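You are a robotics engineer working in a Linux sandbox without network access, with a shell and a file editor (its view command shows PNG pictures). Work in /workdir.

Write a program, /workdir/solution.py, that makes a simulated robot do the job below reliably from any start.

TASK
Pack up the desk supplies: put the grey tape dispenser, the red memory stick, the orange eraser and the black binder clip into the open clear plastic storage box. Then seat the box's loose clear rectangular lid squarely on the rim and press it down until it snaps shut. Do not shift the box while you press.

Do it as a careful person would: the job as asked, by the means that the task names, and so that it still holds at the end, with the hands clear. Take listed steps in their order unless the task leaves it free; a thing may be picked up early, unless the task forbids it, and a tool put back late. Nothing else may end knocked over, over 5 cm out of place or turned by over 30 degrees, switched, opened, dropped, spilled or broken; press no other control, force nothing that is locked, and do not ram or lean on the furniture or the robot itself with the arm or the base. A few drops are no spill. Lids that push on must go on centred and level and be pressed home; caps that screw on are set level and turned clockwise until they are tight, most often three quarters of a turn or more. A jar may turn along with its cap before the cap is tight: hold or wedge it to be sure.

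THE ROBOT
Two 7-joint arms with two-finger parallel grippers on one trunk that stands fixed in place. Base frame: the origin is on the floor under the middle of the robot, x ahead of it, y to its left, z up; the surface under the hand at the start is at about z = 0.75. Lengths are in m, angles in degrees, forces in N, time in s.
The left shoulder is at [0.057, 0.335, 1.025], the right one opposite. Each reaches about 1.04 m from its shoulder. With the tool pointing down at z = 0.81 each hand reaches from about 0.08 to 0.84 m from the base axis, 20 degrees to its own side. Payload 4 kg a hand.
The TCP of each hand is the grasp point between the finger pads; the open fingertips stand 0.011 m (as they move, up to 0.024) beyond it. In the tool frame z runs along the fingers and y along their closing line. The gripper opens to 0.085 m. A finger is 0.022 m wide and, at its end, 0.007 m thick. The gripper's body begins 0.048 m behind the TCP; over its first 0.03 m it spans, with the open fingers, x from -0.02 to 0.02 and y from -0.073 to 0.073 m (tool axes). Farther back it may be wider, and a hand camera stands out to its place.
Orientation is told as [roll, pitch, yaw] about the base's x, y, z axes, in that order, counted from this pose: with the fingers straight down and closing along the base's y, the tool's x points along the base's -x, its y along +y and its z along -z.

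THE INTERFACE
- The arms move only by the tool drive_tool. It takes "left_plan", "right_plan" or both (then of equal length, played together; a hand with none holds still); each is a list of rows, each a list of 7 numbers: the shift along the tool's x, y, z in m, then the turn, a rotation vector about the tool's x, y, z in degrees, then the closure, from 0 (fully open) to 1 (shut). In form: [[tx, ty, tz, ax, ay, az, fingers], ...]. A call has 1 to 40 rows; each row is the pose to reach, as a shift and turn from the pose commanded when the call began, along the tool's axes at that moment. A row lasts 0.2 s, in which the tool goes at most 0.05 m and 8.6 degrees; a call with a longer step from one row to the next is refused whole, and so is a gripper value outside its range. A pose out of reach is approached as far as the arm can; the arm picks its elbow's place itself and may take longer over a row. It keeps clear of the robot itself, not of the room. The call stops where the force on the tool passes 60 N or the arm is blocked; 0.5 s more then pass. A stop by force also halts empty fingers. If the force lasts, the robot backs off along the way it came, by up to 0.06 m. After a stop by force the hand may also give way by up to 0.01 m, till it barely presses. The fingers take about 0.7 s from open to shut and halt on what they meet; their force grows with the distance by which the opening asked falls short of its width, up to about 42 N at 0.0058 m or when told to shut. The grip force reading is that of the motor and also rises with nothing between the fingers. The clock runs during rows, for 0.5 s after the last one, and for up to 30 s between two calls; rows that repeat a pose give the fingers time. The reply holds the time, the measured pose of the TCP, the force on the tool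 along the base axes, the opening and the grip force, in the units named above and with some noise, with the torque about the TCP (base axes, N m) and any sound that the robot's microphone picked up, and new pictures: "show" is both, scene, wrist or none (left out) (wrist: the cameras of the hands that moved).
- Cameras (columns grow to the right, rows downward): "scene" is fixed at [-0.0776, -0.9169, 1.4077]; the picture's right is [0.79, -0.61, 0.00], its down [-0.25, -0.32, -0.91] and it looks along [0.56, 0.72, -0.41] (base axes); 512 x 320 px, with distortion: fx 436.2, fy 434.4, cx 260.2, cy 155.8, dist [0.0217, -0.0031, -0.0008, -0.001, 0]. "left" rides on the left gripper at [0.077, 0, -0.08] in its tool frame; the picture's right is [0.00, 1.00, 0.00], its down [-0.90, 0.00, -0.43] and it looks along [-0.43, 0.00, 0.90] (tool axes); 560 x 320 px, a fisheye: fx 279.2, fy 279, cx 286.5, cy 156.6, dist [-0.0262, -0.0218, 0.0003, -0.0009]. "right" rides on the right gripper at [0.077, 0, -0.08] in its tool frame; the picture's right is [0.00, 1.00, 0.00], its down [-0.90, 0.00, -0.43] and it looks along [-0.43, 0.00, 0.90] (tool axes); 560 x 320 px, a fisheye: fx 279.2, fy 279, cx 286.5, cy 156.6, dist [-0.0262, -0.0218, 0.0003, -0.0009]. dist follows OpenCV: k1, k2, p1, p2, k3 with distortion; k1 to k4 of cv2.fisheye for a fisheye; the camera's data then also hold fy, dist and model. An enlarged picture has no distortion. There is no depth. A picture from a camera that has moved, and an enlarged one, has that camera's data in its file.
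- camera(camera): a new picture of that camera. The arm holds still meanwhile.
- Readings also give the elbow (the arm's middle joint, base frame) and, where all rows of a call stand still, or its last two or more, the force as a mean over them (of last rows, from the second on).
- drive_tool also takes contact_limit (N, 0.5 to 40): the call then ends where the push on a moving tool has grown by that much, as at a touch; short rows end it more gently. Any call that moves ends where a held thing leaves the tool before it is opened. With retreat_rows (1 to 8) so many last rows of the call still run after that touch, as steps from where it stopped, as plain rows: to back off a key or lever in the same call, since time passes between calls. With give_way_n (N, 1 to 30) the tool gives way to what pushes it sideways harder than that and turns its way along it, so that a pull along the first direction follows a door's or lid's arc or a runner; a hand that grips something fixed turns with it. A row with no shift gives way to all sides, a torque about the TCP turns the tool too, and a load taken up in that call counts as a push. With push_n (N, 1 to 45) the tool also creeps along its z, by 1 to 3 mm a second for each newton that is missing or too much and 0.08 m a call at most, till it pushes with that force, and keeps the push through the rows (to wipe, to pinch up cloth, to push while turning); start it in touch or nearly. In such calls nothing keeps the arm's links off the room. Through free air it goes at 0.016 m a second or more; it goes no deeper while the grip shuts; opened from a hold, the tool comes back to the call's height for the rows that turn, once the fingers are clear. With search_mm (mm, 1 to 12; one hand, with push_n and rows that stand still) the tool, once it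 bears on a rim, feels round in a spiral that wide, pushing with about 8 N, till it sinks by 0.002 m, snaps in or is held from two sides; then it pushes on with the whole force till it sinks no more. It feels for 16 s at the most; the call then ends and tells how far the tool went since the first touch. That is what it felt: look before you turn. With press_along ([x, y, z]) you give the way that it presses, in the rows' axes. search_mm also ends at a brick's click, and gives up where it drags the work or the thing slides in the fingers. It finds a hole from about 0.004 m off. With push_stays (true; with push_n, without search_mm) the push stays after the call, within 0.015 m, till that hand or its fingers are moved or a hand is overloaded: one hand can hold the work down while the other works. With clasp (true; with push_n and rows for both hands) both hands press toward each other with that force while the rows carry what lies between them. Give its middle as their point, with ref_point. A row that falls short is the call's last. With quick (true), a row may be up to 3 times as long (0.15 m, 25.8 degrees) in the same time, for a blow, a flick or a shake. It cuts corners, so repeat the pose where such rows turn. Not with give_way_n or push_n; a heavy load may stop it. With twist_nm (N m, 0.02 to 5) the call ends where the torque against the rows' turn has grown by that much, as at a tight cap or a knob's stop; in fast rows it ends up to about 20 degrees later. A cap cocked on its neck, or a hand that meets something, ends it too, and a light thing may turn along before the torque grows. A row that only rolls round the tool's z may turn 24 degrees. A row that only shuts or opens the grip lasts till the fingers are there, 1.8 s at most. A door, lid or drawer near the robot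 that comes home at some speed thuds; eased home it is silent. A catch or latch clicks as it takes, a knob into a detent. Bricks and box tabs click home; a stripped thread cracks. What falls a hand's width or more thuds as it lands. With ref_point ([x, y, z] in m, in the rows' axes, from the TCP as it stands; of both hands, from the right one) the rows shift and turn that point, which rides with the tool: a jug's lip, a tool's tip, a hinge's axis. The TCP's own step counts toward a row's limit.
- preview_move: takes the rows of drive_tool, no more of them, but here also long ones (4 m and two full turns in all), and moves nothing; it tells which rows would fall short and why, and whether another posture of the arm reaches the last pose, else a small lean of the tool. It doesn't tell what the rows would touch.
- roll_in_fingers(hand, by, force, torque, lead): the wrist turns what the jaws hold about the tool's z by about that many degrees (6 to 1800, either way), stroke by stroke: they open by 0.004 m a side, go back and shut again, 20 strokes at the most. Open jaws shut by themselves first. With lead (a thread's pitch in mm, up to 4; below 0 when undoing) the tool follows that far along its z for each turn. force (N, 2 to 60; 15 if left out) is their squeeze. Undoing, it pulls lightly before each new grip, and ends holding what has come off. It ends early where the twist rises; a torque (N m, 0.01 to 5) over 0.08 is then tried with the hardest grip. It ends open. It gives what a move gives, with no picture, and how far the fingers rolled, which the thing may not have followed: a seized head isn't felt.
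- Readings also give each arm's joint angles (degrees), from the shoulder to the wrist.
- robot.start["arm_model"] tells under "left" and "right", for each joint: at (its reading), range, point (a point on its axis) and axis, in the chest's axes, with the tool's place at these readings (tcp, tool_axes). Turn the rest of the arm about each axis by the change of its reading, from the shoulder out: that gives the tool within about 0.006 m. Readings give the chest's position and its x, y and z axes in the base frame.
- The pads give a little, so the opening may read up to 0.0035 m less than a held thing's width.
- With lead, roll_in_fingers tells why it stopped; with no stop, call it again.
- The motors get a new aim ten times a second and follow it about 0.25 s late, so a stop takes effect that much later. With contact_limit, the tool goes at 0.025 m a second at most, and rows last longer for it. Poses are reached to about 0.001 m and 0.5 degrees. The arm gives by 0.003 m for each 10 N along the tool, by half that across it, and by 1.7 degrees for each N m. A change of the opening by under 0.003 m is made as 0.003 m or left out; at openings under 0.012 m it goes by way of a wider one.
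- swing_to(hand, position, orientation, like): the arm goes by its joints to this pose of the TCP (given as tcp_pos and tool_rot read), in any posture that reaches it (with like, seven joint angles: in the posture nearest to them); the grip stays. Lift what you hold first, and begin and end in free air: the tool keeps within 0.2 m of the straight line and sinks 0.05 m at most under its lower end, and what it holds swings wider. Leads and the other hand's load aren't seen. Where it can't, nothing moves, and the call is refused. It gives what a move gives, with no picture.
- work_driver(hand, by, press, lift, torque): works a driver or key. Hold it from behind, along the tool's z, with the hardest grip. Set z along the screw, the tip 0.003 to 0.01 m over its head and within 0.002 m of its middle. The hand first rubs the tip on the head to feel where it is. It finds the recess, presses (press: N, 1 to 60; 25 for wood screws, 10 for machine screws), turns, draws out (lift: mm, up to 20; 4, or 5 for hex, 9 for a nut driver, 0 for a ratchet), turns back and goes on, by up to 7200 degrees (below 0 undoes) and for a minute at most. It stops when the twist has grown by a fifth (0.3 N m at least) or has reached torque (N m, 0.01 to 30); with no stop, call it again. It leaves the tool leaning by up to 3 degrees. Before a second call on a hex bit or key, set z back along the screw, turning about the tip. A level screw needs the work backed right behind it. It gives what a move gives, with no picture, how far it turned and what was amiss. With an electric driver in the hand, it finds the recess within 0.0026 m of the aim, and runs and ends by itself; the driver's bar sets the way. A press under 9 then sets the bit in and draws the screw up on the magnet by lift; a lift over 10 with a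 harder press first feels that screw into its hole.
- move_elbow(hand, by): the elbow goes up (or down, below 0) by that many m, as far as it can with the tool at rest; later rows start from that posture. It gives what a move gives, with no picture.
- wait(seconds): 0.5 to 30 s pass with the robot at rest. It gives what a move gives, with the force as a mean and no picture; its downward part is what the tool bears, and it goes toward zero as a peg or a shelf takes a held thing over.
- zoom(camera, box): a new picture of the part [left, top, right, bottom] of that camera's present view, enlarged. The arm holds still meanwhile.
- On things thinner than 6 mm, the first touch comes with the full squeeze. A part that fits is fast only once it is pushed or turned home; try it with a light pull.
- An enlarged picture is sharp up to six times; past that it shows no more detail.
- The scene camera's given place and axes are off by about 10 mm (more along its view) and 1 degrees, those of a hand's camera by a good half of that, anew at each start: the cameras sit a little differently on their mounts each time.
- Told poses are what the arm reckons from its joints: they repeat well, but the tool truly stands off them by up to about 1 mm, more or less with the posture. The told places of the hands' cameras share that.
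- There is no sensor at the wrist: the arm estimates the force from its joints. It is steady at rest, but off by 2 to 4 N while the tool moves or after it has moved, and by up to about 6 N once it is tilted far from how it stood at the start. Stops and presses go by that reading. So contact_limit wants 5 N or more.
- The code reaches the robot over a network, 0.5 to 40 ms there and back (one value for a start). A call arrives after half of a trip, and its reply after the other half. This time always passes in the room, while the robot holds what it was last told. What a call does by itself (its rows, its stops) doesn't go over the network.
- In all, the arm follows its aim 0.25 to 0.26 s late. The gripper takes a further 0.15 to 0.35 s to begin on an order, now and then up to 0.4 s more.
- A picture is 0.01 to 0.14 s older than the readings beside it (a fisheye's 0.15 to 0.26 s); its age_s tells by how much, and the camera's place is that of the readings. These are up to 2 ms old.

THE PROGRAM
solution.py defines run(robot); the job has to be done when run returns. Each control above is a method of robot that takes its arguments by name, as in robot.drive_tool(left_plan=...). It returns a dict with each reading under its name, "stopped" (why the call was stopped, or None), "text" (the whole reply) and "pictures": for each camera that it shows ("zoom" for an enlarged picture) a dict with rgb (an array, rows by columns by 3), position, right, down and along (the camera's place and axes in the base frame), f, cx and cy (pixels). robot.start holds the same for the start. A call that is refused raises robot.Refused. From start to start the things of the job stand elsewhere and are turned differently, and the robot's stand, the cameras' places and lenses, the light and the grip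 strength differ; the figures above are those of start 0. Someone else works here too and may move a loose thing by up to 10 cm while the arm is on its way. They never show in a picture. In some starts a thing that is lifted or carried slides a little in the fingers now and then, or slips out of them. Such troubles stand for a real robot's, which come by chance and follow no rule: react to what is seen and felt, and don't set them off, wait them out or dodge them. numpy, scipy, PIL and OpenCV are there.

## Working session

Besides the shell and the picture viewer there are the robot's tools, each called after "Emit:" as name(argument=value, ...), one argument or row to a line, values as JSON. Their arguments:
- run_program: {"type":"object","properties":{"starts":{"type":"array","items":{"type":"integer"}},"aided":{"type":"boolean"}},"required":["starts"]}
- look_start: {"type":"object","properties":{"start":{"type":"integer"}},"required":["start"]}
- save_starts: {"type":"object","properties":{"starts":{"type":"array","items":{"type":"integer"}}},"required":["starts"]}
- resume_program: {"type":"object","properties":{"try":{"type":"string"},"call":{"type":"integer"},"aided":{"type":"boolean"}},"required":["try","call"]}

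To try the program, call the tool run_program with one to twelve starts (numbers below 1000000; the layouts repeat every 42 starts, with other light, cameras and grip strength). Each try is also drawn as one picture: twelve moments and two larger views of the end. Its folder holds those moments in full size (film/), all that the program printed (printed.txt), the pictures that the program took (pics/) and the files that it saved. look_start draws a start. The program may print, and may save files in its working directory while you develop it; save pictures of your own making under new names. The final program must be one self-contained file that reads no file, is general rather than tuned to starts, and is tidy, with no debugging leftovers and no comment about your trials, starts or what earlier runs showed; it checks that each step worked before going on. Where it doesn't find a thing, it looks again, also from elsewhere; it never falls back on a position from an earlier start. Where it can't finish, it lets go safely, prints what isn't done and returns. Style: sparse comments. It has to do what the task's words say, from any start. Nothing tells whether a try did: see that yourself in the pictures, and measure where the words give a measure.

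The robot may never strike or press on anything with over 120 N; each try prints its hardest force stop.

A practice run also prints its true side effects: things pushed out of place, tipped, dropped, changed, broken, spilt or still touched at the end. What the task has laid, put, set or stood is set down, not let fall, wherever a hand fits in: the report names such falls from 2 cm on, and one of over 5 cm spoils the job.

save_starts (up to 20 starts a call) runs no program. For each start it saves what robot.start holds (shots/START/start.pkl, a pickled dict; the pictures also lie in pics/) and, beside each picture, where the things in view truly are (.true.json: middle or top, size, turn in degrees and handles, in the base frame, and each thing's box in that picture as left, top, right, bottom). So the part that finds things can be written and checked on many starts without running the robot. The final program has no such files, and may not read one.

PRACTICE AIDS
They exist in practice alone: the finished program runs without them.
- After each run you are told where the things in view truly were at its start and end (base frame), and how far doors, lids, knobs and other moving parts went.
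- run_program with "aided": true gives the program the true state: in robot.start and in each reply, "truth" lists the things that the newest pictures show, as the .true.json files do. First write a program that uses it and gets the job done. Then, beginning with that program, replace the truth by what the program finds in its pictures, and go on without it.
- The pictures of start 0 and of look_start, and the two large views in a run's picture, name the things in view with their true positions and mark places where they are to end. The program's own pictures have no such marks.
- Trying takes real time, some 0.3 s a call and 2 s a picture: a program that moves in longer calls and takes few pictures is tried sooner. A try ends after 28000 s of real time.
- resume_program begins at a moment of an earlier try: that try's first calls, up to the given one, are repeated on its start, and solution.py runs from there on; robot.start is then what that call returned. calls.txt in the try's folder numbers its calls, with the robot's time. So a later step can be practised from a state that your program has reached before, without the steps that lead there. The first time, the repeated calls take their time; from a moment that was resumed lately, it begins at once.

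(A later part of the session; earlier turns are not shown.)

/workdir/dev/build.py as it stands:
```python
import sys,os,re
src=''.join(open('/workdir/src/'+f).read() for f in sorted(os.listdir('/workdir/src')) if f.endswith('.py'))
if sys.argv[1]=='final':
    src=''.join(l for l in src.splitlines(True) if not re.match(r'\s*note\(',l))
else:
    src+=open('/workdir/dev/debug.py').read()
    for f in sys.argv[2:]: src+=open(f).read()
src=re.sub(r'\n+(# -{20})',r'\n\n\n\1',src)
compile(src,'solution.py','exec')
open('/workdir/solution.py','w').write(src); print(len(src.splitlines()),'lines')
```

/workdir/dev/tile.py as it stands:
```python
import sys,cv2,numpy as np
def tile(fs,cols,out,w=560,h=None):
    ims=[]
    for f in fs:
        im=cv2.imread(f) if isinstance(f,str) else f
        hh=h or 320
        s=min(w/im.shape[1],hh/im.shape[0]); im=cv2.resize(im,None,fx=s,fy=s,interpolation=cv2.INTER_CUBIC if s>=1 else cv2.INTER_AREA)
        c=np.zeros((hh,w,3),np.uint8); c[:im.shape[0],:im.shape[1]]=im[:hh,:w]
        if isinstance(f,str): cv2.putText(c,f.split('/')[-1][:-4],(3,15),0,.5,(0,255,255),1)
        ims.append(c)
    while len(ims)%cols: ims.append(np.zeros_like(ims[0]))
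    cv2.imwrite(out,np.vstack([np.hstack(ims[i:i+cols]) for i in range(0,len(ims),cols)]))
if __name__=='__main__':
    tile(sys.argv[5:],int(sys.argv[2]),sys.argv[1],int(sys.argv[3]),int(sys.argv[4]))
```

```bash
cd /workdir; for d in runs/077_*; do echo $d; grep -h -A3 " rise " $d/log.txt | grep "rise\|TRUE" | cut -c1-120; done
```

```text
runs/077_start113379
#50 t113 rise 648 [0.853 0.791 0.722 0.672 0.576 0.5 0.414 0.322 0.22 0.214]
#51 t113    TRUE tape dispenser [0.564, -0.128, 0.811] -3 tilt 3 [0.772, 0.85]
#52 t115    TRUE tape dispenser [0.563, -0.127, 0.793] -3 tilt 3 [0.754, 0.832]
#53 t117    TRUE tape dispenser [0.565, -0.127, 0.79] -4 tilt 0 [0.754, 0.826]
runs/077_start124967
#51 t121 rise 632 [0.826 0.777 0.714 0.674 0.591 0.522 0.456 0.389 0.414 0.502]
#52 t121    TRUE tape dispenser [0.544, -0.014, 0.81] -9 tilt 4 [0.771, 0.849]
#53 t123    TRUE tape dispenser [0.544, -0.014, 0.793] -9 tilt 3 [0.754, 0.831]
#54 t124    TRUE tape dispenser [0.544, -0.014, 0.79] -10 tilt 0 [0.754, 0.826]
runs/077_start171373
#50 t117 rise 1279 [1.11 1.07 1.06 1.03 0.956 0.841 0.769 0.733 0.726 0.727]
#51 t117    TRUE tape dispenser [0.709, -0.064, 0.807] -86 tilt 6 [0.763, 0.851]
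#52 t119    TRUE tape dispenser [0.709, -0.063, 0.793] -86 tilt 2 [0.754, 0.832]
#52 t119    TRUE storage box [0.745, -0.035, 0.801] 93 tilt 0 [0.75, 0.852]
runs/077_start305827
#51 t120 rise 620 [0.832 0.786 0.715 0.622 0.532 0.496 0.436 0.42 0.416 0.431]
#52 t120    TRUE tape dispenser [0.744, -0.057, 0.814] -23 tilt 6 [0.77, 0.859]
#53 t121    TRUE tape dispenser [0.743, -0.057, 0.798] -23 tilt 6 [0.754, 0.841]
#54 t123    TRUE tape dispenser [0.747, -0.058, 0.79] -22 tilt 0 [0.754, 0.826]
runs/077_start345250
#60 t134 rise 1278 [0.985 0.939 0.891 0.813 0.734 0.653 0.551 0.436 0.293 0.167]
#61 t134    TRUE tape dispenser [0.797, -0.171, 0.814] 179 tilt 4 [0.772, 0.856]
#62 t135    TRUE tape dispenser [0.798, -0.171, 0.796] 179 tilt 4 [0.754, 0.838]
#63 t137    TRUE tape dispenser [0.796, -0.171, 0.79] 179 tilt 0 [0.754, 0.826]
runs/077_start487844
#50 t121 rise 578 [0.834 0.773 0.697 0.62 0.535 0.439 0.321 0.263 0.237 0.313]
#51 t121    TRUE tape dispenser [0.743, -0.118, 0.812] -2 tilt 4 [0.771, 0.852]
#52 t122    TRUE tape dispenser [0.744, -0.117, 0.795] -2 tilt 4 [0.754, 0.836]
#53 t124    TRUE tape dispenser [0.744, -0.117, 0.79] -3 tilt 0 [0.754, 0.826]
runs/077_start560309
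#50 t110 rise 599 [0.793 0.757 0.724 0.668 0.585 0.467 0.359 0.301 0.301 0.353]
#51 t110    TRUE tape dispenser [0.77, -0.108, 0.815] 4 tilt 6 [0.77, 0.859]
#52 t112    TRUE tape dispenser [0.77, -0.108, 0.798] 4 tilt 6 [0.754, 0.842]
#53 t114    TRUE tape dispenser [0.773, -0.107, 0.79] 3 tilt 0 [0.754, 0.826]
runs/077_start733229
#50 t110 rise 1237 [0.987 0.902 0.814 0.734 0.651 0.558 0.451 0.345 0.257 0.231]
#51 t110    TRUE tape dispenser [0.757, -0.033, 0.811] -172 tilt 3 [0.772, 0.851]
#52 t112    TRUE tape dispenser [0.758, -0.033, 0.794] -172 tilt 4 [0.754, 0.833]
#53 t113    TRUE tape dispenser [0.758, -0.033, 0.79] -171 tilt 0 [0.754, 0.826]
runs/077_start805856
#50 t112 rise 1285 [0.642 0.592 0.538 0.482 0.429 0.378 0.334 0.311 0.317 0.353]
#51 t112    TRUE tape dispenser [0.797, 0.0, 0.815] -128 tilt 5 [0.773, 0.858]
#52 t114    TRUE tape dispenser [0.796, 0.0, 0.797] -128 tilt 5 [0.754, 0.839]
#53 t116    TRUE tape dispenser [0.795, -0.001, 0.79] -129 tilt 0 [0.754, 0.826]
runs/077_start81808
#50 t114 rise 1261 [0.844 0.806 0.771 0.731 0.666 0.574 0.473 0.367 0.265 0.197]
#51 t114    TRUE tape dispenser [0.783, -0.11, 0.813] 177 tilt 4 [0.772, 0.855]
#52 t116    TRUE tape dispenser [0.783, -0.109, 0.795] 177 tilt 4 [0.754, 0.836]
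#53 t118    TRUE tape dispenser [0.781, -0.109, 0.79] 177 tilt 0 [0.754, 0.826]
runs/077_start837651
#51 t118 rise 1165 [0.719 0.686 0.66 0.641 0.616 0.579 0.572 0.589 0.601 0.65]
#52 t118    TRUE tape dispenser [0.738, -0.121, 0.809] 103 tilt 12 [0.758, 0.859]
#53 t121    TRUE tape dispenser [0.741, -0.124, 0.8] 104 tilt 8 [0.754, 0.846]
#53 t121    TRUE storage box [0.772, -0.096, 0.801] 103 tilt 0 [0.75, 0.852]
runs/077_start867185
#50 t111 rise 648 [0.703 0.652 0.599 0.545 0.497 0.446 0.393 0.349 0.314 0.306]
#51 t111    TRUE tape dispenser [0.779, -0.144, 0.814] 15 tilt 4 [0.773, 0.855]
#52 t112    TRUE tape dispenser [0.779, -0.144, 0.795] 15 tilt 4 [0.754, 0.836]
#53 t114    TRUE tape dispenser [0.781, -0.143, 0.79] 15 tilt 0 [0.754, 0.826]
```

```bash
cd /workdir && python dev/build.py final && cp solution.py final_v5.py && diff final_v4.py final_v5.py; python -m pyflakes solution.py 2>&1 | head; grep -n "note(\|open(\|truth\|DBG" solution.py | head; awk 'length>130' solution.py | wc -l
```

```text
1678 lines
591a592,600
> def rise_between(before, after, item, most):
>     """How far the dispenser has come up from one view to the other."""
>     top = grid(item.centre, item.size[:2] / 2 - 0.006, 0.002, item.foot + 0.055, item.yaw)
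>     rises = np.linspace(0, most, 10)
>     change = np.array([after.sample(top + rise * UP) - before.sample(top) for rise in rises])
>     seen = np.isfinite(change).all((0, 3))
>     return rises[change[:, seen].std(1).sum(1).argmin()] if seen.any() else most
> 
> 
875c884
<     LIFT = 0.012 * UP
---
>     LIFT = 0.018
1423a1433,1445
> def shift_aside(site, plan):
>     """The held dispenser goes sideways only if it is seen to be off the floor; else it would drag the box."""
>     arms, hand, lift = site.arms, plan.hand, Shift.LIFT * UP
>     site.load[hand] = EMPTY
>     before = site.snap(hand)
>     if arms.move(hand, plan.pick[0] + lift, step=0.004):
>         if rise_between(before, site.snap(hand), plan.item, Shift.LIFT) > 0.6 * Shift.LIFT:
>             arms.move(hand, plan.put[0] + lift, plan.put[1], step=0.008)
>     if arms.holds(hand):
>         arms.move(hand, arms.aim[hand][0] - lift, step=0.003, contact_limit=GUARD)
>     back_out(site, plan, (*arms.pose(hand), plan.put[2]), plan.release)
> 
> 
1426,1427c1448
<     arms = site.arms
<     for _ in range(3):
---
>     for _ in range(4):
1436,1439c1457
<             hand, (start, _, _), (end, axes, _) = plan.hand, plan.pick, plan.put
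<             if arms.move(hand, start + Shift.LIFT, step=0.004) and arms.move(hand, end + Shift.LIFT, axes, step=0.008):
<                 arms.move(hand, end, step=0.003, contact_limit=GUARD)
<             back_out(site, plan, (*arms.pose(hand), plan.put[2]), plan.release)
---
>             shift_aside(site, plan)
python3.13: No module named pyflakes
0
```

Emit:
run_program(
  starts=[792367,654191,558312,194591,533139,21824,52531,76070,686559,874608],
)

```text
start 792367: the program ran to its end; ended at 553 s after 234 calls; force stops 0; side effects: none; picture: runs/078_start792367/film.png
truly, at the start (base frame, m): tape dispenser middle [0.529, -0.268, 0.786], turned 76.0 degrees; storage box middle [0.762, 0.023, 0.801], turned 23.0 degrees; memory stick middle [0.533, 0.156, 0.755], turned -77.0 degrees; eraser middle [0.599, 0.042, 0.756], turned -81.0 degrees; binder clip middle [0.695, 0.391, 0.758], turned 91.0 degrees
truly, at the end (base frame, m): tape dispenser middle [0.755, -0.019, 0.79], turned -157.0 degrees; storage box middle [0.763, 0.024, 0.801], turned 23.0 degrees; memory stick middle [0.734, 0.048, 0.759], turned 114.0 degrees; eraser middle [0.822, 0.074, 0.76], turned 83.0 degrees; binder clip middle [0.782, 0.062, 0.766], turned 23.0 degrees; clear report folder cover flap middle [0.643, -0.626, 0.754], turned to -0.0 degrees (shut 0.0, open 180.0); report folder middle [0.643, -0.627, 0.753], turned 90.0 degrees; display headset middle [0.795, 0.634, 0.792], turned -60.0 degrees; display book cover flap middle [0.666, -0.763, 0.768], turned to -0.0 degrees (shut 0.0, open 180.0); display book middle [0.668, -0.762, 0.764], turned -162.0 degrees
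truly, parts that move: clear report folder cover flap turns from 0 (shut) to 180 (open) degrees: -0 at the start, -0 to -0 on the way, -0 at the end; display book cover flap turns from 0 (shut) to 180 (open) degrees: -0 at the start, -0 to -0 on the way, -0 at the end; stapler arm turns from -22 (shut) to 0 (open) degrees: -22 at the start, -22 to -22 on the way, -22 at the end; clip box lid turns from 0 (shut) to 150 (open) degrees: -0 at the start, -0 to -0 on the way, -0 at the end; left cable flap turns from 0 (shut) to 100 (open) degrees: -0 at the start, -0 to -0 on the way, -0 at the end
The box is packed and shut.

start 654191: the program ran to its end; ended at 483 s after 217 calls; force stops 0; side effects: none; picture: runs/078_start654191/film.png
truly, at the start (base frame, m): tape dispenser middle [0.664, -0.358, 0.786], turned 172.0 degrees; storage box middle [0.84, -0.111, 0.801], turned -138.0 degrees; memory stick middle [0.677, 0.106, 0.755], turned 163.0 degrees; eraser middle [0.614, -0.102, 0.756], turned 112.0 degrees; binder clip middle [0.718, 0.213, 0.758], turned 105.0 degrees
truly, at the end (base frame, m): tape dispenser middle [0.8, -0.099, 0.79], turned -139.0 degrees; storage box middle [0.841, -0.11, 0.801], turned -138.0 degrees; memory stick middle [0.919, -0.075, 0.759], turned 131.0 degrees; eraser middle [0.865, -0.13, 0.76], turned 133.0 degrees; binder clip middle [0.904, -0.093, 0.767], turned 47.0 degrees; clear report folder cover flap middle [0.693, -0.726, 0.754], turned to -0.0 degrees (shut 0.0, open 180.0); report folder middle [0.693, -0.727, 0.753], turned 90.0 degrees; display headset middle [0.845, 0.534, 0.792], turned -60.0 degrees
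truly, parts that move: clear report folder cover flap turns from 0 (shut) to 180 (open) degrees: -0 at the start, -0 to -0 on the way, -0 at the end; stapler arm turns from -22 (shut) to 0 (open) degrees: -22 at the start, -22 to -22 on the way, -22 at the end; clip box lid turns from 0 (shut) to 150 (open) degrees: -0 at the start, -0 to -0 on the way, -0 at the end
The box is packed and shut.

start 558312: the program ran to its end; ended at 458 s after 199 calls; force stops 0; side effects: none; picture: runs/078_start558312/film.png
truly, at the start (base frame, m): tape dispenser middle [0.64, -0.411, 0.786], turned -169.0 degrees; storage box middle [0.757, -0.032, 0.801], turned 144.0 degrees; memory stick middle [0.511, 0.344, 0.755], turned 20.0 degrees; eraser middle [0.58, -0.21, 0.756], turned 157.0 degrees; binder clip middle [0.567, 0.488, 0.758], turned 109.0 degrees
truly, at the end (base frame, m): tape dispenser middle [0.714, -0.049, 0.79], turned 145.0 degrees; storage box middle [0.757, -0.034, 0.801], turned 144.0 degrees; memory stick middle [0.767, -0.004, 0.759], turned 56.0 degrees; eraser middle [0.833, -0.054, 0.76], turned -124.0 degrees; binder clip middle [0.807, -0.033, 0.766], turned -19.0 degrees; clear report folder cover flap middle [0.643, -0.626, 0.754], turned to -0.0 degrees (shut 0.0, open 180.0); report folder middle [0.643, -0.627, 0.753], turned 90.0 degrees; display headset middle [0.795, 0.634, 0.792], turned -60.0 degrees; display book cover flap middle [0.667, -0.763, 0.768], turned to -0.0 degrees (shut 0.0, open 180.0); display book middle [0.668, -0.762, 0.764], turned -162.0 degrees
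truly, parts that move: clear report folder cover flap turns from 0 (shut) to 180 (open) degrees: -0 at the start, -0 to -0 on the way, -0 at the end; display book cover flap turns from 0 (shut) to 180 (open) degrees: -0 at the start, -0 to -0 on the way, -0 at the end; stapler arm turns from -22 (shut) to 0 (open) degrees: -22 at the start, -22 to -22 on the way, -22 at the end; clip box lid turns from 0 (shut) to 150 (open) degrees: -0 at the start, -0 to -0 on the way, -0 at the end; left cable flap turns from 0 (shut) to 100 (open) degrees: -0 at the start, -0 to -0 on the way, -0 at the end
The box is packed and shut.

start 194591: the program ran to its end; ended at 514 s after 213 calls; force stops 0; side effects: none; picture: runs/078_start194591/film.png
truly, at the start (base frame, m): tape dispenser middle [0.699, -0.257, 0.786], turned 128.0 degrees; storage box middle [0.721, -0.039, 0.801], turned 148.0 degrees; memory stick middle [0.576, 0.313, 0.755], turned 50.0 degrees; eraser middle [0.529, 0.002, 0.756], turned 63.0 degrees; binder clip middle [0.64, 0.13, 0.758], turned -137.0 degrees
truly, at the end (base frame, m): tape dispenser middle [0.678, -0.057, 0.79], turned 149.0 degrees; storage box middle [0.723, -0.042, 0.801], turned 149.0 degrees; memory stick middle [0.799, -0.057, 0.759], turned -116.0 degrees; eraser middle [0.724, 0.008, 0.76], turned -34.0 degrees; binder clip middle [0.765, -0.034, 0.762], turned -38.0 degrees; clear report folder cover flap middle [0.643, -0.676, 0.754], turned to -0.0 degrees (shut 0.0, open 180.0); report folder middle [0.643, -0.677, 0.753], turned 90.0 degrees; display headset middle [0.795, 0.584, 0.792], turned -60.0 degrees; display book cover flap middle [0.666, -0.813, 0.768], turned to -0.0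 degrees (shut 0.0, open 180.0); display book middle [0.668, -0.812, 0.764], turned -162.0 degrees
truly, parts that move: clear report folder cover flap turns from 0 (shut) to 180 (open) degrees: -0 at the start, -0 to -0 on the way, -0 at the end; display book cover flap turns from 0 (shut) to 180 (open) degrees: -0 at the start, -0 to -0 on the way, -0 at the end; stapler arm turns from -22 (shut) to 0 (open) degrees: -22 at the start, -22 to -22 on the way, -22 at the end; clip box lid turns from 0 (shut) to 150 (open) degrees: -0 at the start, -0 to -0 on the way, -0 at the end; left cable flap turns from 0 (shut) to 100 (open) degrees: -0 at the start, -0 to -0 on the way, -0 at the end
The box is packed and shut.

start 533139: the program ran to its end; ended at 442 s after 195 calls; force stops 0; side effects: none; picture: runs/078_start533139/film.png
truly, at the start (base frame, m): tape dispenser middle [0.561, -0.374, 0.786], turned -32.0 degrees; storage box middle [0.695, -0.033, 0.801], turned -2.0 degrees; memory stick middle [0.616, 0.201, 0.755], turned -87.0 degrees; eraser middle [0.68, -0.162, 0.756], turned 66.0 degrees; binder clip middle [0.627, 0.348, 0.758], turned -111.0 degrees
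truly, at the end (base frame, m): tape dispenser middle [0.671, -0.07, 0.79], turned -3.0 degrees; storage box middle [0.695, -0.037, 0.801], turned -3.0 degrees; memory stick middle [0.772, -0.013, 0.759], turned -73.0 degrees; eraser middle [0.679, -0.007, 0.76], turned 87.0 degrees; clear report folder cover flap middle [0.643, -0.626, 0.754], turned to -0.0 degrees (shut 0.0, open 180.0); report folder middle [0.643, -0.627, 0.753], turned 90.0 degrees; display headset middle [0.795, 0.634, 0.792], turned -60.0 degrees; display book cover flap middle [0.666, -0.763, 0.768], turned to -0.0 degrees (shut 0.0, open 180.0); display book middle [0.668, -0.762, 0.764], turned -162.0 degrees
truly, parts that move: clear report folder cover flap turns from 0 (shut) to 180 (open) degrees: -0 at the start, -0 to -0 on the way, -0 at the end; display book cover flap turns from 0 (shut) to 180 (open) degrees: -0 at the start, -0 to -0 on the way, -0 at the end; stapler arm turns from -22 (shut) to 0 (open) degrees: -22 at the start, -22 to -22 on the way, -22 at the end; clip box lid turns from 0 (shut) to 150 (open) degrees: -0 at the start, -0 to -0 on the way, -0 at the end; left cable flap turns from 0 (shut) to 100 (open) degrees: -0 at the start, -0 to -0 on the way, -0 at the end
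The box is packed and shut.

start 21824: the program ran to its end; ended at 477 s after 206 calls; force stops 0; side effects: none; picture: runs/078_start21824/film.png
truly, at the start (base frame, m): tape dispenser middle [0.541, -0.343, 0.786], turned -174.0 degrees; storage box middle [0.731, 0.005, 0.801], turned 91.0 degrees; memory stick middle [0.529, 0.385, 0.755], turned -16.0 degrees; eraser middle [0.719, -0.249, 0.756], turned 69.0 degrees; binder clip middle [0.658, 0.332, 0.758], turned 111.0 degrees
truly, at the end (base frame, m): tape dispenser middle [0.691, -0.023, 0.79], turned -89.0 degrees; storage box middle [0.728, 0.007, 0.801], turned 91.0 degrees; memory stick middle [0.754, 0.065, 0.759], turned -88.0 degrees; eraser middle [0.758, -0.005, 0.76], turned -180.0 degrees; binder clip middle [0.767, -0.064, 0.762], turned 94.0 degrees; clear report folder cover flap middle [0.643, -0.626, 0.754], turned to -0.0 degrees (shut 0.0, open 180.0); report folder middle [0.643, -0.627, 0.753], turned 90.0 degrees; display headset middle [0.795, 0.634, 0.792], turned -60.0 degrees; display book cover flap middle [0.666, -0.763, 0.768], turned to -0.0 degrees (shut 0.0, open 180.0); display book middle [0.668, -0.762, 0.764], turned -162.0 degrees
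truly, parts that move: clear report folder cover flap turns from 0 (shut) to 180 (open) degrees: -0 at the start, -0 to -0 on the way, -0 at the end; display book cover flap turns from 0 (shut) to 180 (open) degrees: -0 at the start, -0 to -0 on the way, -0 at the end; stapler arm turns from -22 (shut) to 0 (open) degrees: -22 at the start, -22 to -22 on the way, -22 at the end; clip box lid turns from 0 (shut) to 150 (open) degrees: -0 at the start, -0 to -0 on the way, -0 at the end
The box is packed and shut.

start 52531: the program ran to its end; ended at 448 s after 193 calls; force stops 0; side effects: none; picture: runs/078_start52531/film.png
truly, at the start (base frame, m): tape dispenser middle [0.561, -0.399, 0.786], turned 123.0 degrees; storage box middle [0.701, -0.129, 0.801], turned -91.0 degrees; memory stick middle [0.699, 0.133, 0.755], turned 87.0 degrees; eraser middle [0.511, -0.133, 0.756], turned -82.0 degrees; binder clip middle [0.569, 0.155, 0.758], turned 101.0 degrees
truly, at the end (base frame, m): tape dispenser middle [0.665, -0.155, 0.79], turned -90.0 degrees; storage box middle [0.701, -0.13, 0.801], turned -91.0 degrees; memory stick middle [0.741, -0.066, 0.759], turned -102.0 degrees; eraser middle [0.732, -0.165, 0.76], turned 180.0 degrees; binder clip middle [0.734, -0.101, 0.766], turned 91.0 degrees; clear report folder cover flap middle [0.643, -0.676, 0.754], turned to -0.0 degrees (shut 0.0, open 180.0); report folder middle [0.643, -0.677, 0.753], turned 90.0 degrees; display headset middle [0.795, 0.584, 0.792], turned -60.0 degrees; display book cover flap middle [0.666, -0.813, 0.768], turned to -0.0 degrees (shut 0.0, open 180.0); display book middle [0.668, -0.812, 0.764], turned -162.0 degrees
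truly, parts that move: clear report folder cover flap turns from 0 (shut) to 180 (open) degrees: -0 at the start, -0 to -0 on the way, -0 at the end; display book cover flap turns from 0 (shut) to 180 (open) degrees: -0 at the start, -0 to -0 on the way, -0 at the end; stapler arm turns from -22 (shut) to 0 (open) degrees: -22 at the start, -22 to -22 on the way, -22 at the end; clip box lid turns from 0 (shut) to 150 (open) degrees: -0 at the start, -0 to -0 on the way, -0 at the end
The box is packed and shut.

start 76070: the program ran to its end; ended at 563 s after 269 calls; force stops 0; side effects: none; picture: runs/078_start76070/film.png
truly, at the start (base frame, m): tape dispenser middle [0.542, -0.356, 0.786], turned -161.0 degrees; storage box middle [0.833, -0.086, 0.801], turned 86.0 degrees; memory stick middle [0.539, 0.275, 0.755], turned -128.0 degrees; eraser middle [0.651, -0.04, 0.756], turned -168.0 degrees; binder clip middle [0.558, 0.179, 0.758], turned -3.0 degrees
truly, at the end (base frame, m): tape dispenser middle [0.861, -0.109, 0.79], turned 86.0 degrees; storage box middle [0.832, -0.084, 0.801], turned 86.0 degrees; memory stick middle [0.815, 0.0, 0.759], turned 164.0 degrees; eraser middle [0.801, -0.086, 0.76], turned 173.0 degrees; binder clip middle [0.805, -0.03, 0.762], turned 79.0 degrees; clear report folder cover flap middle [0.643, -0.676, 0.754], turned to -0.0 degrees (shut 0.0, open 180.0); report folder middle [0.643, -0.677, 0.753], turned 90.0 degrees; display headset middle [0.795, 0.584, 0.792], turned -60.0 degrees; display book cover flap middle [0.666, -0.813, 0.768], turned to -0.0 degrees (shut 0.0, open 180.0); display book middle [0.668, -0.812, 0.764], turned -162.0 degrees
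truly, parts that move: clear report folder cover flap turns from 0 (shut) to 180 (open) degrees: -0 at the start, -0 to -0 on the way, -0 at the end; display book cover flap turns from 0 (shut) to 180 (open) degrees: -0 at the start, -0 to -0 on the way, -0 at the end; stapler arm turns from -22 (shut) to 0 (open) degrees: -22 at the start, -22 to -22 on the way, -22 at the end; clip box lid turns from 0 (shut) to 150 (open) degrees: -0 at the start, -0 to -0 on the way, -0 at the end; left cable flap turns from 0 (shut) to 100 (open) degrees: -0 at the start, -0 to -0 on the way, -0 at the end
Stopped: the lid was not found again
Not done: close the box

start 686559: the program crashed; ended at 54 s after 27 calls; force stops 0; side effects: none; picture: runs/078_start686559/film.png
truly, at the start (base frame, m): tape dispenser middle [0.692, -0.273, 0.786], turned 124.0 degrees; storage box middle [0.807, -0.024, 0.801], turned 102.0 degrees; memory stick middle [0.511, 0.202, 0.755], turned 144.0 degrees; eraser middle [0.525, -0.245, 0.756], turned 88.0 degrees; binder clip middle [0.57, 0.407, 0.758], turned -79.0 degrees
truly, at the end (base frame, m): tape dispenser middle [0.692, -0.273, 0.786], turned 124.0 degrees; storage box middle [0.807, -0.024, 0.801], turned 102.0 degrees; memory stick middle [0.511, 0.202, 0.755], turned 144.0 degrees; eraser middle [0.525, -0.245, 0.756], turned 88.0 degrees; binder clip middle [0.57, 0.407, 0.758], turned -79.0 degrees; clear report folder cover flap middle [0.643, -0.626, 0.754], turned to -0.0 degrees (shut 0.0, open 180.0); report folder middle [0.643, -0.627, 0.753], turned 90.0 degrees; sticky label middle [0.851, -0.572, 0.751], turned -99.0 degrees; file rack middle [0.943, -0.364, 0.891], turned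 -86.0 degrees; sticky label middle [0.847, -0.599, 0.751], turned -99.0 degrees; sticky label middle [0.843, -0.626, 0.751], turned -99.0 degrees; sticky label middle [0.896, -0.565, 0.751], turned -94.0 degrees; display headset middle [0.795, 0.634, 0.792], turned -60.0 degrees; sticky label middle [0.838, -0.653, 0.751], turned -99.0 degrees; sticky label middle [0.893, -0.606, 0.751], turned -99.0 degrees; sticky label middle [0.889, -0.633, 0.751], turned -99.0 degrees
truly, parts that move: clear report folder cover flap turns from 0 (shut) to 180 (open) degrees: -0 at the start, -0 to -0 on the way, -0 at the end; display book cover flap turns from 0 (shut) to 180 (open) degrees: -0 at the start, -0 to -0 on the way, -0 at the end; stapler arm turns from -22 (shut) to 0 (open) degrees: -22 at the start, -22 to -22 on the way, -22 at the end; clip box lid turns from 0 (shut) to 150 (open) degrees: -0 at the start, -0 to -0 on the way, -0 at the end
Traceback (most recent call last):
  File "solution.py", line 1663, in run
    site.get_bearings()
    ~~~~~~~~~~~~~~~~~^^
  File "solution.py", line 1171, in get_bearings
    self.box = self.calibrate("right", best_outline(without_lid, BOX, shift + (0.72, -0.1), SURVEY_RANGE), right)
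               ~~~~~~~~~~~~~~^^^^^^^^^^^^^^^^^^^^^^^^^^^^^^^^^^^^^^^^^^^^^^^^^^^^^^^^^^^^^^^^^^^^^^^^^^^^^^^^^^^^
  File "solution.py", line 1148, in calibrate
    thing, _ = fit_outline(views + survey, thing, calibrate=True)
               ~~~~~~~~~~~^^^^^^^^^^^^^^^^^^^^^^^^^^^^^^^^^^^^^^^
  File "solution.py", line 439, in fit_outline
    edges = [outline_edges(view, thing, swell / 1000, reach) for view in views]
             ~~~~~~~~~~~~~^^^^^^^^^^^^^^^^^^^^^^^^^^^^^^^^^^
  File "solution.py", line 420, in outline_edges
    profiles = np.mean([plastic(view.sample(lines + t * tangents)) for t in np.linspace(-0.003, 0.003, 5)], 0)
                                ~~~~~~~~~~~^^^^^^^^^^^^^^^^^^^^^^
  File "solution.py", line 366, in sample
    return cv2.remap(self.colour, pixels, None, cv2.INTER_LINEAR, borderValue=(np.nan,) * 3)
           ~~~~~~~~~^^^^^^^^^^^^^^^^^^^^^^^^^^^^^^^^^^^^^^^^^^^^^^^^^^^^^^^^^^^^^^^^^^^^^^^^
cv2.error: OpenCV(4.12.0) /io/opencv/modules/imgproc/src/imgwarp.cpp:1703: error: (-215:Assertion failed) !_map1.empty() in function 'remap'

start 874608: the program ran to its end; ended at 453 s after 198 calls; force stops 0; side effects: none; picture: runs/078_start874608/film.png
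truly, at the start (base frame, m): tape dispenser middle [0.507, -0.267, 0.786], turned 55.0 degrees; storage box middle [0.768, -0.091, 0.801], turned -104.0 degrees; memory stick middle [0.518, 0.179, 0.755], turned 144.0 degrees; eraser middle [0.588, -0.011, 0.756], turned 78.0 degrees; binder clip middle [0.578, 0.447, 0.758], turned -168.0 degrees
truly, at the end (base frame, m): tape dispenser middle [0.725, -0.106, 0.79], turned -105.0 degrees; storage box middle [0.768, -0.091, 0.801], turned -104.0 degrees; memory stick middle [0.811, -0.03, 0.759], turned 149.0 degrees; eraser middle [0.803, -0.075, 0.76], turned -15.0 degrees; binder clip middle [0.794, -0.131, 0.762], turned 81.0 degrees; clear report folder cover flap middle [0.643, -0.676, 0.754], turned to -0.0 degrees (shut 0.0, open 180.0); report folder middle [0.643, -0.677, 0.753], turned 90.0 degrees; display headset middle [0.795, 0.584, 0.792], turned -60.0 degrees; display book cover flap middle [0.667, -0.813, 0.768], turned to -0.0 degrees (shut 0.0, open 180.0); display book middle [0.668, -0.812, 0.764], turned -162.0 degrees
truly, parts that move: clear report folder cover flap turns from 0 (shut) to 180 (open) degrees: -0 at the start, -0 to -0 on the way, -0 at the end; display book cover flap turns from 0 (shut) to 180 (open) degrees: -0 at the start, -0 to -0 on the way, -0 at the end; stapler arm turns from -22 (shut) to 0 (open) degrees: -22 at the start, -22 to -22 on the way, -22 at the end; clip box lid turns from 0 (shut) to 150 (open) degrees: -0 at the start, -0 to -0 on the way, -0 at the end; left cable flap turns from 0 (shut) to 100 (open) degrees: -0 at the start, -0 to -0 on the way, -0 at the end
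The box is packed and shut.
```

View /workdir/runs/078_start76070/film.png

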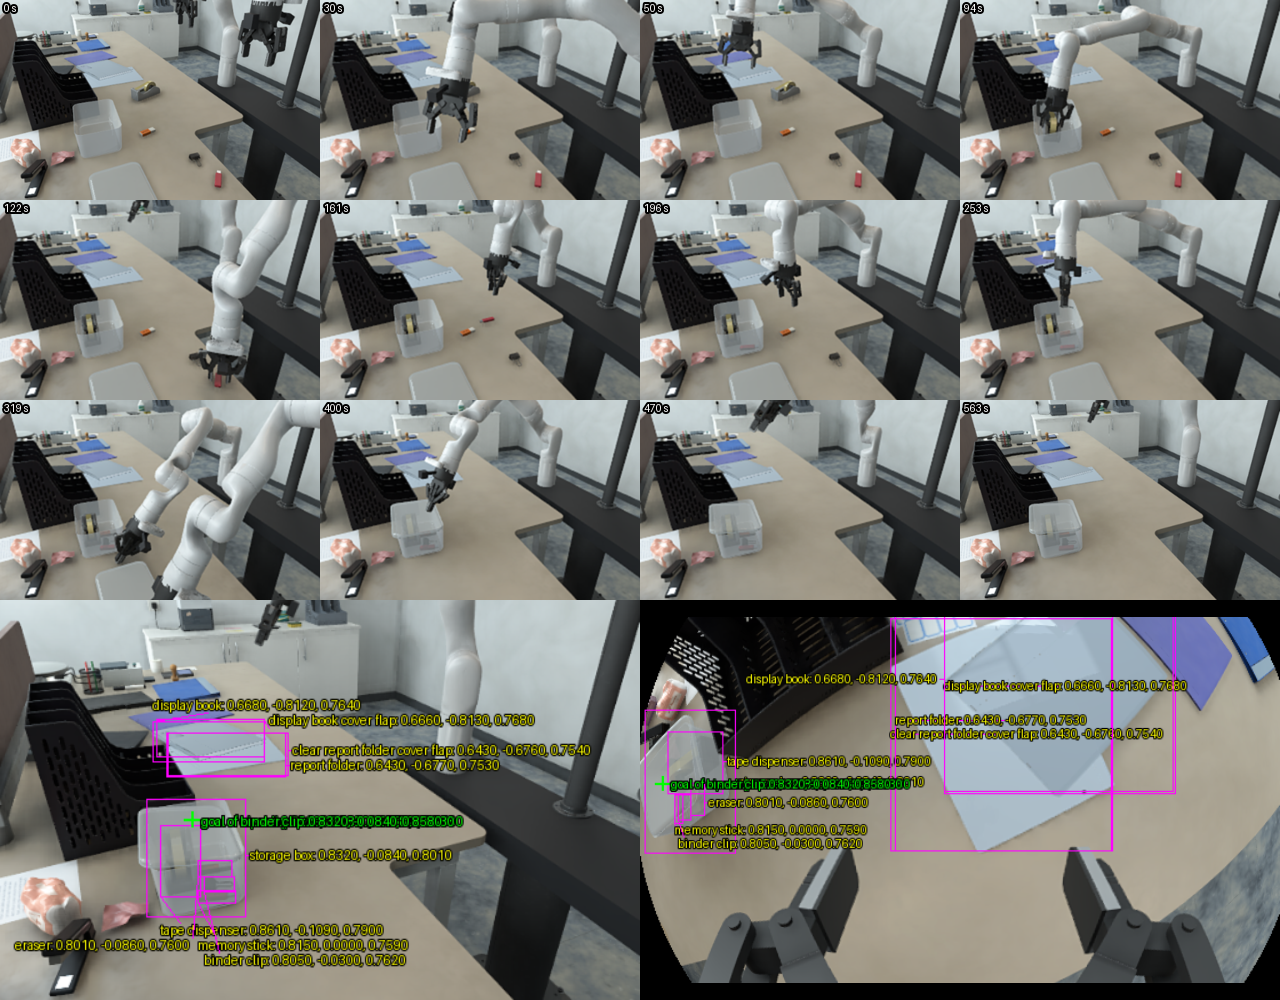

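```bash
cd /workdir && sed -n 68,160p src/d_vision.py; python dev/tile.py viz/p.png 3 560 320 $(ls runs/078_start686559/pics/*_right.png | tail -6)
```

```text
def plastic(colour):
    """Rises where the bluish clear plastic covers what lies behind it."""
    return colour[..., 2] - 0.5 * colour[..., 0]


def search_outline(view, shape, centre, half, step=0.005):
    """The pose within `half` of `centre` at which the shape's outline stands out most."""
    border = int(0.16 / step)
    levels = [grid(centre, np.add(half, border * step), step, z) for z in (shape.top, shape.foot)]
    images = [plastic(view.sample(level)) for level in levels]
    inner = levels[0][border:-border, border:-border]
    to_camera = (view.camera()[0] - inner).astype(np.float32)

    def shifted(image, offset):
        i, j = border + np.rint(offset[:2] / step).astype(int)
        return image[i:i + inner.shape[0], j:j + inner.shape[1]]

    best, found = -1.0, None
    for yaw in range(0, 180, 3):
        points, normals = (part @ turn_z(float(yaw)).T for part in shape.outline(0.022))
        score = np.zeros(inner.shape[:2], np.float32)
        for spot, normal in zip(points, normals):
            steps = [shifted(image, spot - (0.006 + inset) * normal) - shifted(image, spot + (0.006 - inset) * normal)
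                     for image, inset in zip(images, (0.0, BOX_TAPER * (shape.name == BOX.name)))]
            beyond = to_camera @ normal.astype(np.float32) > spot @ normal
            score += np.nan_to_num(np.clip(np.where(beyond, steps[1], steps[0]), -0.04, 0.08))
        if score.max() > best:
            best, found = score.max(), shape.at(inner.reshape(-1, 3)[score.argmax()], yaw)
    return found


def outline_edges(view, thing, swell, reach):
    """Pixels and heights of the edge found within `reach` of the swollen outline, and how many were sought."""
    points, normals = (part @ turn_z(thing.yaw).T for part in thing.outline(0.007))
    points += point(thing.xy, thing.top)
    count = len(points)
    beyond = ((view.camera()[0] - points) * normals).sum(1) > -0.005
    if thing.name == BOX.name:
        points, normals = points[~beyond], normals[~beyond]
    else:
        points[:, 2] -= np.where(beyond, thing.size[2], 0.001)
    pixel = (view.camera()[0][2] - thing.top) / view.focal[0]
    offsets = swell + np.arange(-reach - 3 * pixel, reach + 3 * pixel, pixel / 3)
    lines = points[:, None] + offsets[:, None] * normals[:, None]
    tangents = np.cross(UP, normals)[:, None]
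    profiles = np.mean([plastic(view.sample(lines + t * tangents)) for t in np.linspace(-0.003, 0.003, 5)], 0)
    slopes = -ndimage.gaussian_filter1d(profiles, 3.0, axis=1, order=1, mode="nearest", truncate=3.0)[:, 8:-8] * 7.5
    seen = np.isfinite(slopes).all(1)
    slopes, points, normals = slopes[seen], points[seen], normals[seen]
    peak = slopes.argmax(1)
    inner = np.clip(peak, 1, slopes.shape[1] - 2)
    before, top, after = (slopes[np.arange(len(peak)), inner + k] for k in (-1, 0, 1))
    clear = (peak == inner) & (top > 0.025)
    shift = offsets[8 + inner] + pixel / 3 * 0.5 * (after - before) / np.maximum(2 * top - before - after, 1e-9)
    edge = (points + shift[:, None] * normals)[clear]
    return view.project(edge), edge[:, 2], count


def fit_outline(views, thing, calibrate=False):
    """Refines the thing's pose on its edges in the views, and if asked the camera's mount as well.

    Returns the thing and the share of its outline that was found where it should be."""
    swell = 0.0
    for reach in (0.016, 0.008, 0.004, 0.003):
        edges = [outline_edges(view, thing, swell / 1000, reach) for view in views]
        if sum(len(heights) for _, heights, _ in edges) < 20:
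            return thing, 0.0
        mount = views[0].mount

        def misfit(values):
            trial = thing.at(values[:2] / 1000, values[2])
            trial_mount = np.append(values[4:7] / 1000, values[7:]) if calibrate else None
            gaps = [trial.outside(view.on_level(pixels, heights, trial_mount)) * 1000 - values[3]
                    for view, (pixels, heights, _) in zip(views, edges)]
            return np.concatenate(gaps + [values[3:] * (0.5, 0.1, 0.1, 0.1, 1, 1, 1)[:len(values) - 3]])

        start = [*thing.xy * 1000, thing.yaw, swell] + ([*mount[:3] * 1000, *mount[3:]] if calibrate else [])
        fit = least_squares(misfit, start, loss="cauchy", f_scale=reach * 150, x_scale="jac", max_nfev=30)
        thing, swell = thing.at(fit.x[:2] / 1000, fit.x[2]), fit.x[3]
        for view in views if calibrate else ():
            view.mount = np.append(fit.x[4:7] / 1000, fit.x[7:])
    return thing, float((abs(fit.fun) < 1.0).sum() / sum(count for _, _, count in edges))


def redness(colour):
    return colour[..., 0] - colour[..., 1]


def yellowness(colour):
    return colour[..., 1] - colour[..., 2]
```

View /workdir/viz/p.png

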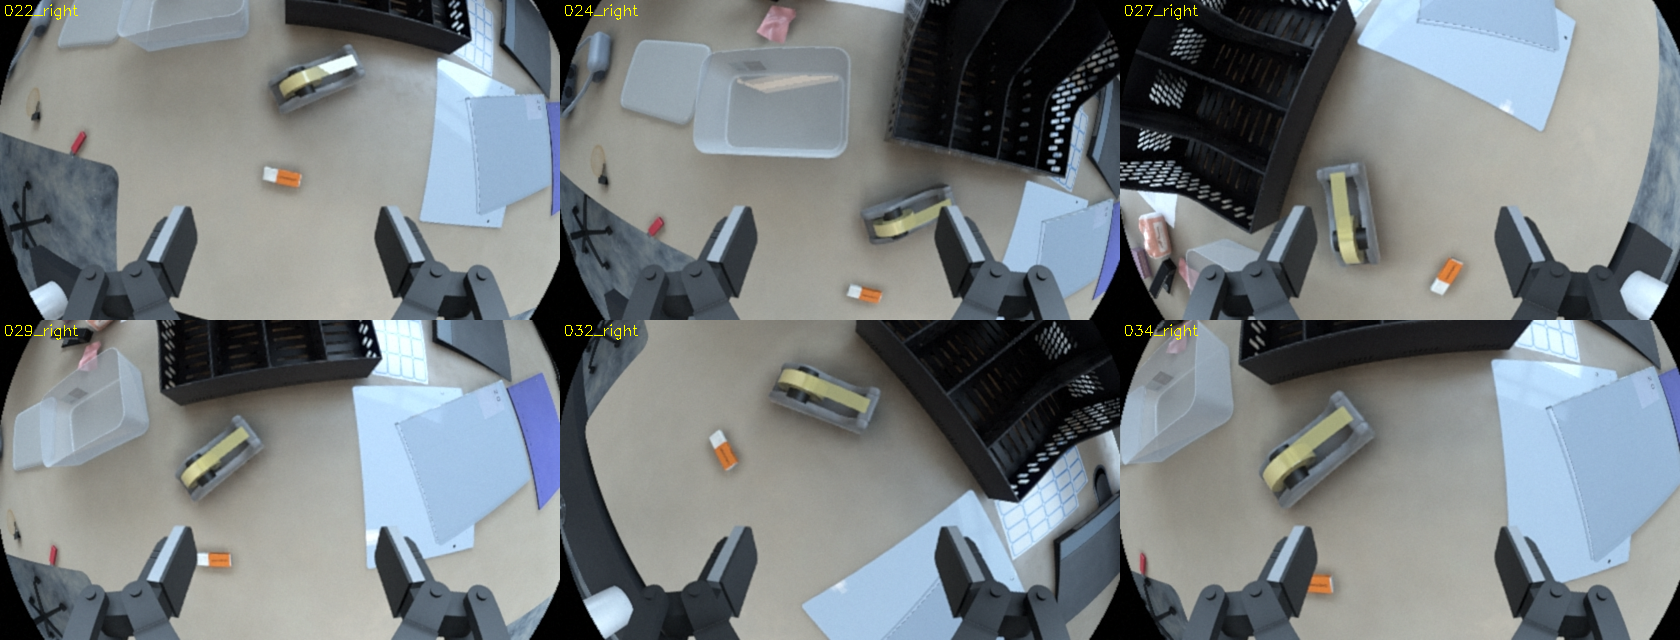

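```bash
cd /workdir && python dev/build.py dev; tail -8 dev/debug.py; cat src/i_close.py
```

```text
1769 lines
    for n in ('box lid', 'storage box'):
        t = DBG['truth'].get(n)
        if t: LOG.append(f"#999 t0 FINAL {n} {t['centre']} {t['yaw']} {t.get('tilt')} {t.get('foot_top_z')}")
    open('log.txt', 'w').write('\n'.join(LOG) + '\n')
    s = DBG.get('site')
    pickle.dump(DBG.get('joints'), open('joints.pkl', 'wb'))
    pickle.dump(dict(pics=DBG['pics'], mounts=s and s.mounts, front_edge=s and s.front_edge), open('pics.pkl', 'wb'))
    print('calls', DBG['n'], 'pics', len(DBG['pics']), 'cpu', round(time.process_time() - t0))


# ---------------------------------------------------------------- closing

CLASP_GAP, CLASP_SQUEEZE = 0.012, 0.0045
LONGEST_SLIDE = 0.14


def slide_lid(site, target):
    """Draws the lid over the desk under the open fingertips."""
    arms, lid = site.arms, site.lid
    shift = target.centre - lid.centre
    shift /= np.ceil(np.linalg.norm(shift) / LONGEST_SLIDE)
    _, hand, (start, *_), above, axes = best_slide(lid, shift, [site.box] + site.clutter)
    note('slide', hand, best_slide(lid, shift, [site.box] + site.clutter).margin, to_rpy(axes))
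    site.make_way(hand)
    arms.closure[hand] = 0.0
    if not site.travel(hand, above, axes) or has_moved(site.snap(hand), lid):
        return
    arms.move(hand, start + 0.012 * UP, axes, step=0.02, contact_limit=GUARD)
    arms.move(hand, start - 0.005 * UP, step=0.002, contact_limit=6)
    touch = arms.pose(hand)[0]
    note('touch', touch - start, arms.force(hand))
    if abs(touch[2] - start[2]) < 0.004:
        arms.move(hand, touch - 0.002 * UP, step=0.002)
        arms.move(hand, touch - 0.002 * UP + shift, step=0.015)
        site.lid = lid.at(lid.xy + (arms.pose(hand)[0] - touch)[:2], lid.yaw)
    arms.move(hand, point(arms.pose(hand)[0], above[2]))


class Clasp:
    """The lid between the sides of both hands' shut fingers; it is too wide for one gripper."""

    def __init__(self, site, style, leans):
        self.site, self.arms, self.style, self.leans = site, site.arms, style, leans
        self.trail = [site.lid]

    @property
    def lid(self):
        return self.trail[-1]

    def poses(self, lid, gap=-CLASP_SQUEEZE):
        return {hand: clasp_poses(hand, lid, self.style, self.leans[hand], gap) for hand in HANDS}

    @staticmethod
    def raised(lid):
        return lid.at(lid.xy, lid.yaw, CARRIED_FOOT)

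    def holds(self):
        span = np.linalg.norm(self.arms.pose("left")[0] - self.arms.pose("right")[0])
        (left, _), (right, _) = self.poses(self.lid).values()
        note('clasp', span - np.linalg.norm(left - right), self.arms.force('left'), self.arms.force('right'), self.lid)
        return span - np.linalg.norm(left - right) > 0.7 * CLASP_SQUEEZE

    def take(self):
        site, arms, lid = self.site, self.arms, self.lid
        site.make_way("left")
        for hand, pose in self.poses(self.raised(lid), CLASP_GAP).items():
            arms.closure[hand] = 1.0
            if not site.travel(hand, *pose):
                return False
        if lid.foot == DESK and has_moved(site.snap("left"), lid):
            return False
        if arms.move_both(self.poses(lid, CLASP_GAP), step=0.01, rest=1, contact_limit=GUARD):
            arms.move_both(self.poses(lid), step=0.003, rest=1)
            if self.holds():
                return True
        self.let_go()
        return False

    def way(self, start, target, step=0.02):
        twist = clasp_axis(target, self.style) - clasp_axis(start, self.style)
        shift = target.centre - start.centre
        rows = int(1.5 * max(np.linalg.norm(shift) / step, abs(twist) / 3)) + 2
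        eased = (1 - np.cos(np.linspace(0, np.pi, rows + 1)[1:])) / 2
        return [start.at(start.xy + t * shift[:2], start.yaw + t * twist, start.foot + t * shift[2]) for t in eased]

    def paths(self, way):
        return {hand: [self.poses(lid)[hand] for lid in way] for hand in HANDS}

    def follow(self, way, **options):
        paths = self.paths(way)
        arrived = self.arms.play(paths, **options)
        gaps = sum(np.linalg.norm([place for place, _ in paths[hand]] - self.arms.pose(hand)[0], axis=1) for hand in HANDS)
        self.trail += way if arrived else way[:gaps.argmin()]
        return self.holds() and arrived

    def carry(self, target, step=0.02, **options):
        return self.follow(self.way(self.lid, target, step), **options)

    def bring(self, target):
        """Lifts the lid only if the arms get all the way, since a hand that falls short lets it drop."""
        lifted, over = self.raised(self.lid), self.raised(target)
        near, down = (target.at(target.xy, target.yaw, target.foot + height) for height in (0.012, -0.001))
        return (self.arms.would_reach(self.paths([*self.way(lifted, over)[::3], over, near]))
                and self.carry(lifted) and self.carry(over)
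                and self.carry(near, 0.012, contact_limit=1.5 * GUARD) and self.carry(down, 0.003))

    def regain(self):
        """Takes both hands back to the last pose that they reached; True if the lid is still between them."""
        self.arms.move_both(self.poses(self.lid), step=0.01, rest=1)
        return self.holds()

    def let_go(self):
        self.arms.move_both(self.poses(self.lid, CLASP_GAP), step=0.004)
        self.arms.move_both(self.poses(self.raised(self.lid), CLASP_GAP), step=0.02)


def move_lid(site, target, style, leans):
    """Carries the lid to the target; if the arms don't get there, it goes back to where it lay."""
    clasp, start = Clasp(site, style, leans), site.lid
    if not clasp.take():
        site.failed += clasp.poses(start).values()
        return
    if not clasp.bring(target) and np.linalg.norm(clasp.lid.centre - target.centre) > 0.015:
        held = clasp.regain()
        site.failed += clasp.poses(target if held else start).values()
        if held:
            clasp.follow(clasp.trail[::-1])
    clasp.let_go()
    site.lid = clasp.lid.at(clasp.lid.xy, clasp.lid.yaw, SEATED_FOOT if site.in_box(clasp.lid) else DESK)


class Presser:
    """The right hand's shut fingertips on the lid as it lies on the box."""

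    HAND, FEEL, GIVE_PER_NEWTON, NO_LID = "right", 5.0, 0.001, -0.005

    def __init__(self, site):
        self.arms = site.arms
        self.sides = heading(site.box.yaw + np.arange(0.0, 360, 90))
        middle = point(site.box.xy, SEATED_FOOT + LID.size[2])
        spots = np.vstack([middle, middle + self.sides * np.array([[0.075], [0.05], [0.075], [0.05]])])
        _, _, (self.middle, *self.edges), self.above, self.axes = best_touch(self.HAND, spots, 0.0, site.clutter)

    def press(self, spot, force=FEEL, drag=None):
        """Pushes straight down, draws the lid along if asked, and tells how far above its seat it stands there."""
        arms, hand = self.arms, self.HAND
        arms.move(hand, spot + 0.014 * UP, self.axes, step=0.02, contact_limit=GUARD)
        arms.move(hand, spot - (0.002 + self.GIVE_PER_NEWTON * force) * UP, step=0.002, contact_limit=force)
        touch = arms.pose(hand)[0]
        note('pressed', force, touch - spot, arms.force(hand), arms.snapped)
        if drag is not None:
            arms.move(hand, touch - 0.009 * UP, step=0.003)
            arms.move(hand, touch - 0.009 * UP + drag, step=0.001, rest=1)
            note('slid', arms.pose(hand)[0] - touch, arms.force(hand))
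        arms.move(hand, point(arms.aim[hand][0], spot[2] + 0.016), step=0.01)
        return touch[2] - spot[2]

    def square_up(self):
        """A side that stands high rides on the rim, and drops when the lid is drawn that way. True once it lies level."""
        for _ in range(6):
            rises = np.array([self.press(edge) for edge in self.edges])
            way = (rises - np.roll(rises, 2) > 0.0016) @ self.sides
            note('square up', rises * 1000, way)
            if rises.min() < self.NO_LID:
                break
            if self.arms.snapped or not way.any():
                return self.arms.snapped or rises.mean() < 0.003
            self.press(self.middle - 0.025 * way, drag=0.006 * way)
        return self.arms.snapped

    def push_home(self):
        return any(self.press(self.middle, force) < 0.005 and self.arms.snapped for force in (20, 38))


def press_lid(site):
    """Squares the lid on the rim and presses it home; True once it has snapped shut."""
    arms, presser = site.arms, Presser(site)
    site.make_way(presser.HAND)
    arms.closure[presser.HAND] = 1.0
    if not site.travel(presser.HAND, presser.above, presser.axes):
        return False
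    rise = presser.press(presser.middle)
    if rise < presser.NO_LID:
        site.lid.foot = DESK
    shut = (arms.snapped or presser.NO_LID <= rise < 0.001) and presser.push_home()
    level = not shut and presser.NO_LID <= rise < 0.012 and presser.square_up()
    shut = shut or (level and presser.push_home())
    arms.move(presser.HAND, presser.above, presser.axes, step=0.02)
    if level and not shut:
        site.locate_lid()
        if apart(site.lid, site.box) < 0.004:
            raise Stuck("the lid is pressed flat on the box, but no snap was heard")
    return shut


def close_box(site):
    site.arms.snapped = False
    for _ in range(14):
        if site.lid.foot == DESK:
            site.locate_box()
        site.locate_lid()
        step = plan_lid(site.lid, site.box, site.clutter, site.front_edge, site.failed)
        if step is None:
            raise Stuck("the lid can't be brought onto the box")
        target, clasp = step
        if clasp is None:
            slide_lid(site, target)
        else:
            move_lid(site, target, *clasp)
        if site.lid.foot > DESK and apart(site.lid, site.box) < 0.03 and press_lid(site):
            return
    raise Stuck("the lid did not snap shut")
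```

Emit:
resume_program(
  try="078_start76070",
  call=1,
  aided=true,
)

```text
start 76070: the program ran to its end; ended at 532 s after 217 calls; force stops 0; side effects: none; picture: runs/079_start76070/film.png
truly, at the start (base frame, m): tape dispenser middle [0.542, -0.356, 0.786], turned -161.0 degrees; storage box middle [0.833, -0.086, 0.801], turned 86.0 degrees; memory stick middle [0.539, 0.275, 0.755], turned -128.0 degrees; eraser middle [0.651, -0.04, 0.756], turned -168.0 degrees; binder clip middle [0.558, 0.179, 0.758], turned -3.0 degrees
truly, at the end (base frame, m): tape dispenser middle [0.856, -0.1, 0.79], turned -96.0 degrees; storage box middle [0.836, -0.082, 0.801], turned 84.0 degrees; memory stick middle [0.815, -0.008, 0.759], turned -172.0 degrees; eraser middle [0.8, -0.083, 0.76], turned 79.0 degrees; binder clip middle [0.793, -0.133, 0.762], turned 79.0 degrees; clear report folder cover flap middle [0.643, -0.676, 0.754], turned to -0.0 degrees (shut 0.0, open 180.0); report folder middle [0.643, -0.677, 0.753], turned 90.0 degrees; display headset middle [0.795, 0.584, 0.792], turned -60.0 degrees; display book cover flap middle [0.666, -0.813, 0.768], turned to -0.0 degrees (shut 0.0, open 180.0); display book middle [0.668, -0.812, 0.764], turned -162.0 degrees
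truly, parts that move: clear report folder cover flap turns from 0 (shut) to 180 (open) degrees: -0 at the start, -0 to -0 on the way, -0 at the end; display book cover flap turns from 0 (shut) to 180 (open) degrees: -0 at the start, -0 to -0 on the way, -0 at the end; stapler arm turns from -22 (shut) to 0 (open) degrees: -22 at the start, -22 to -22 on the way, -22 at the end; clip box lid turns from 0 (shut) to 150 (open) degrees: -0 at the start, -0 to -0 on the way, -0 at the end; left cable flap turns from 0 (shut) to 100 (open) degrees: -0 at the start, -0 to -0 on the way, -0 at the end
The box is packed and shut.
calls 217 pics 48 cpu 54
```

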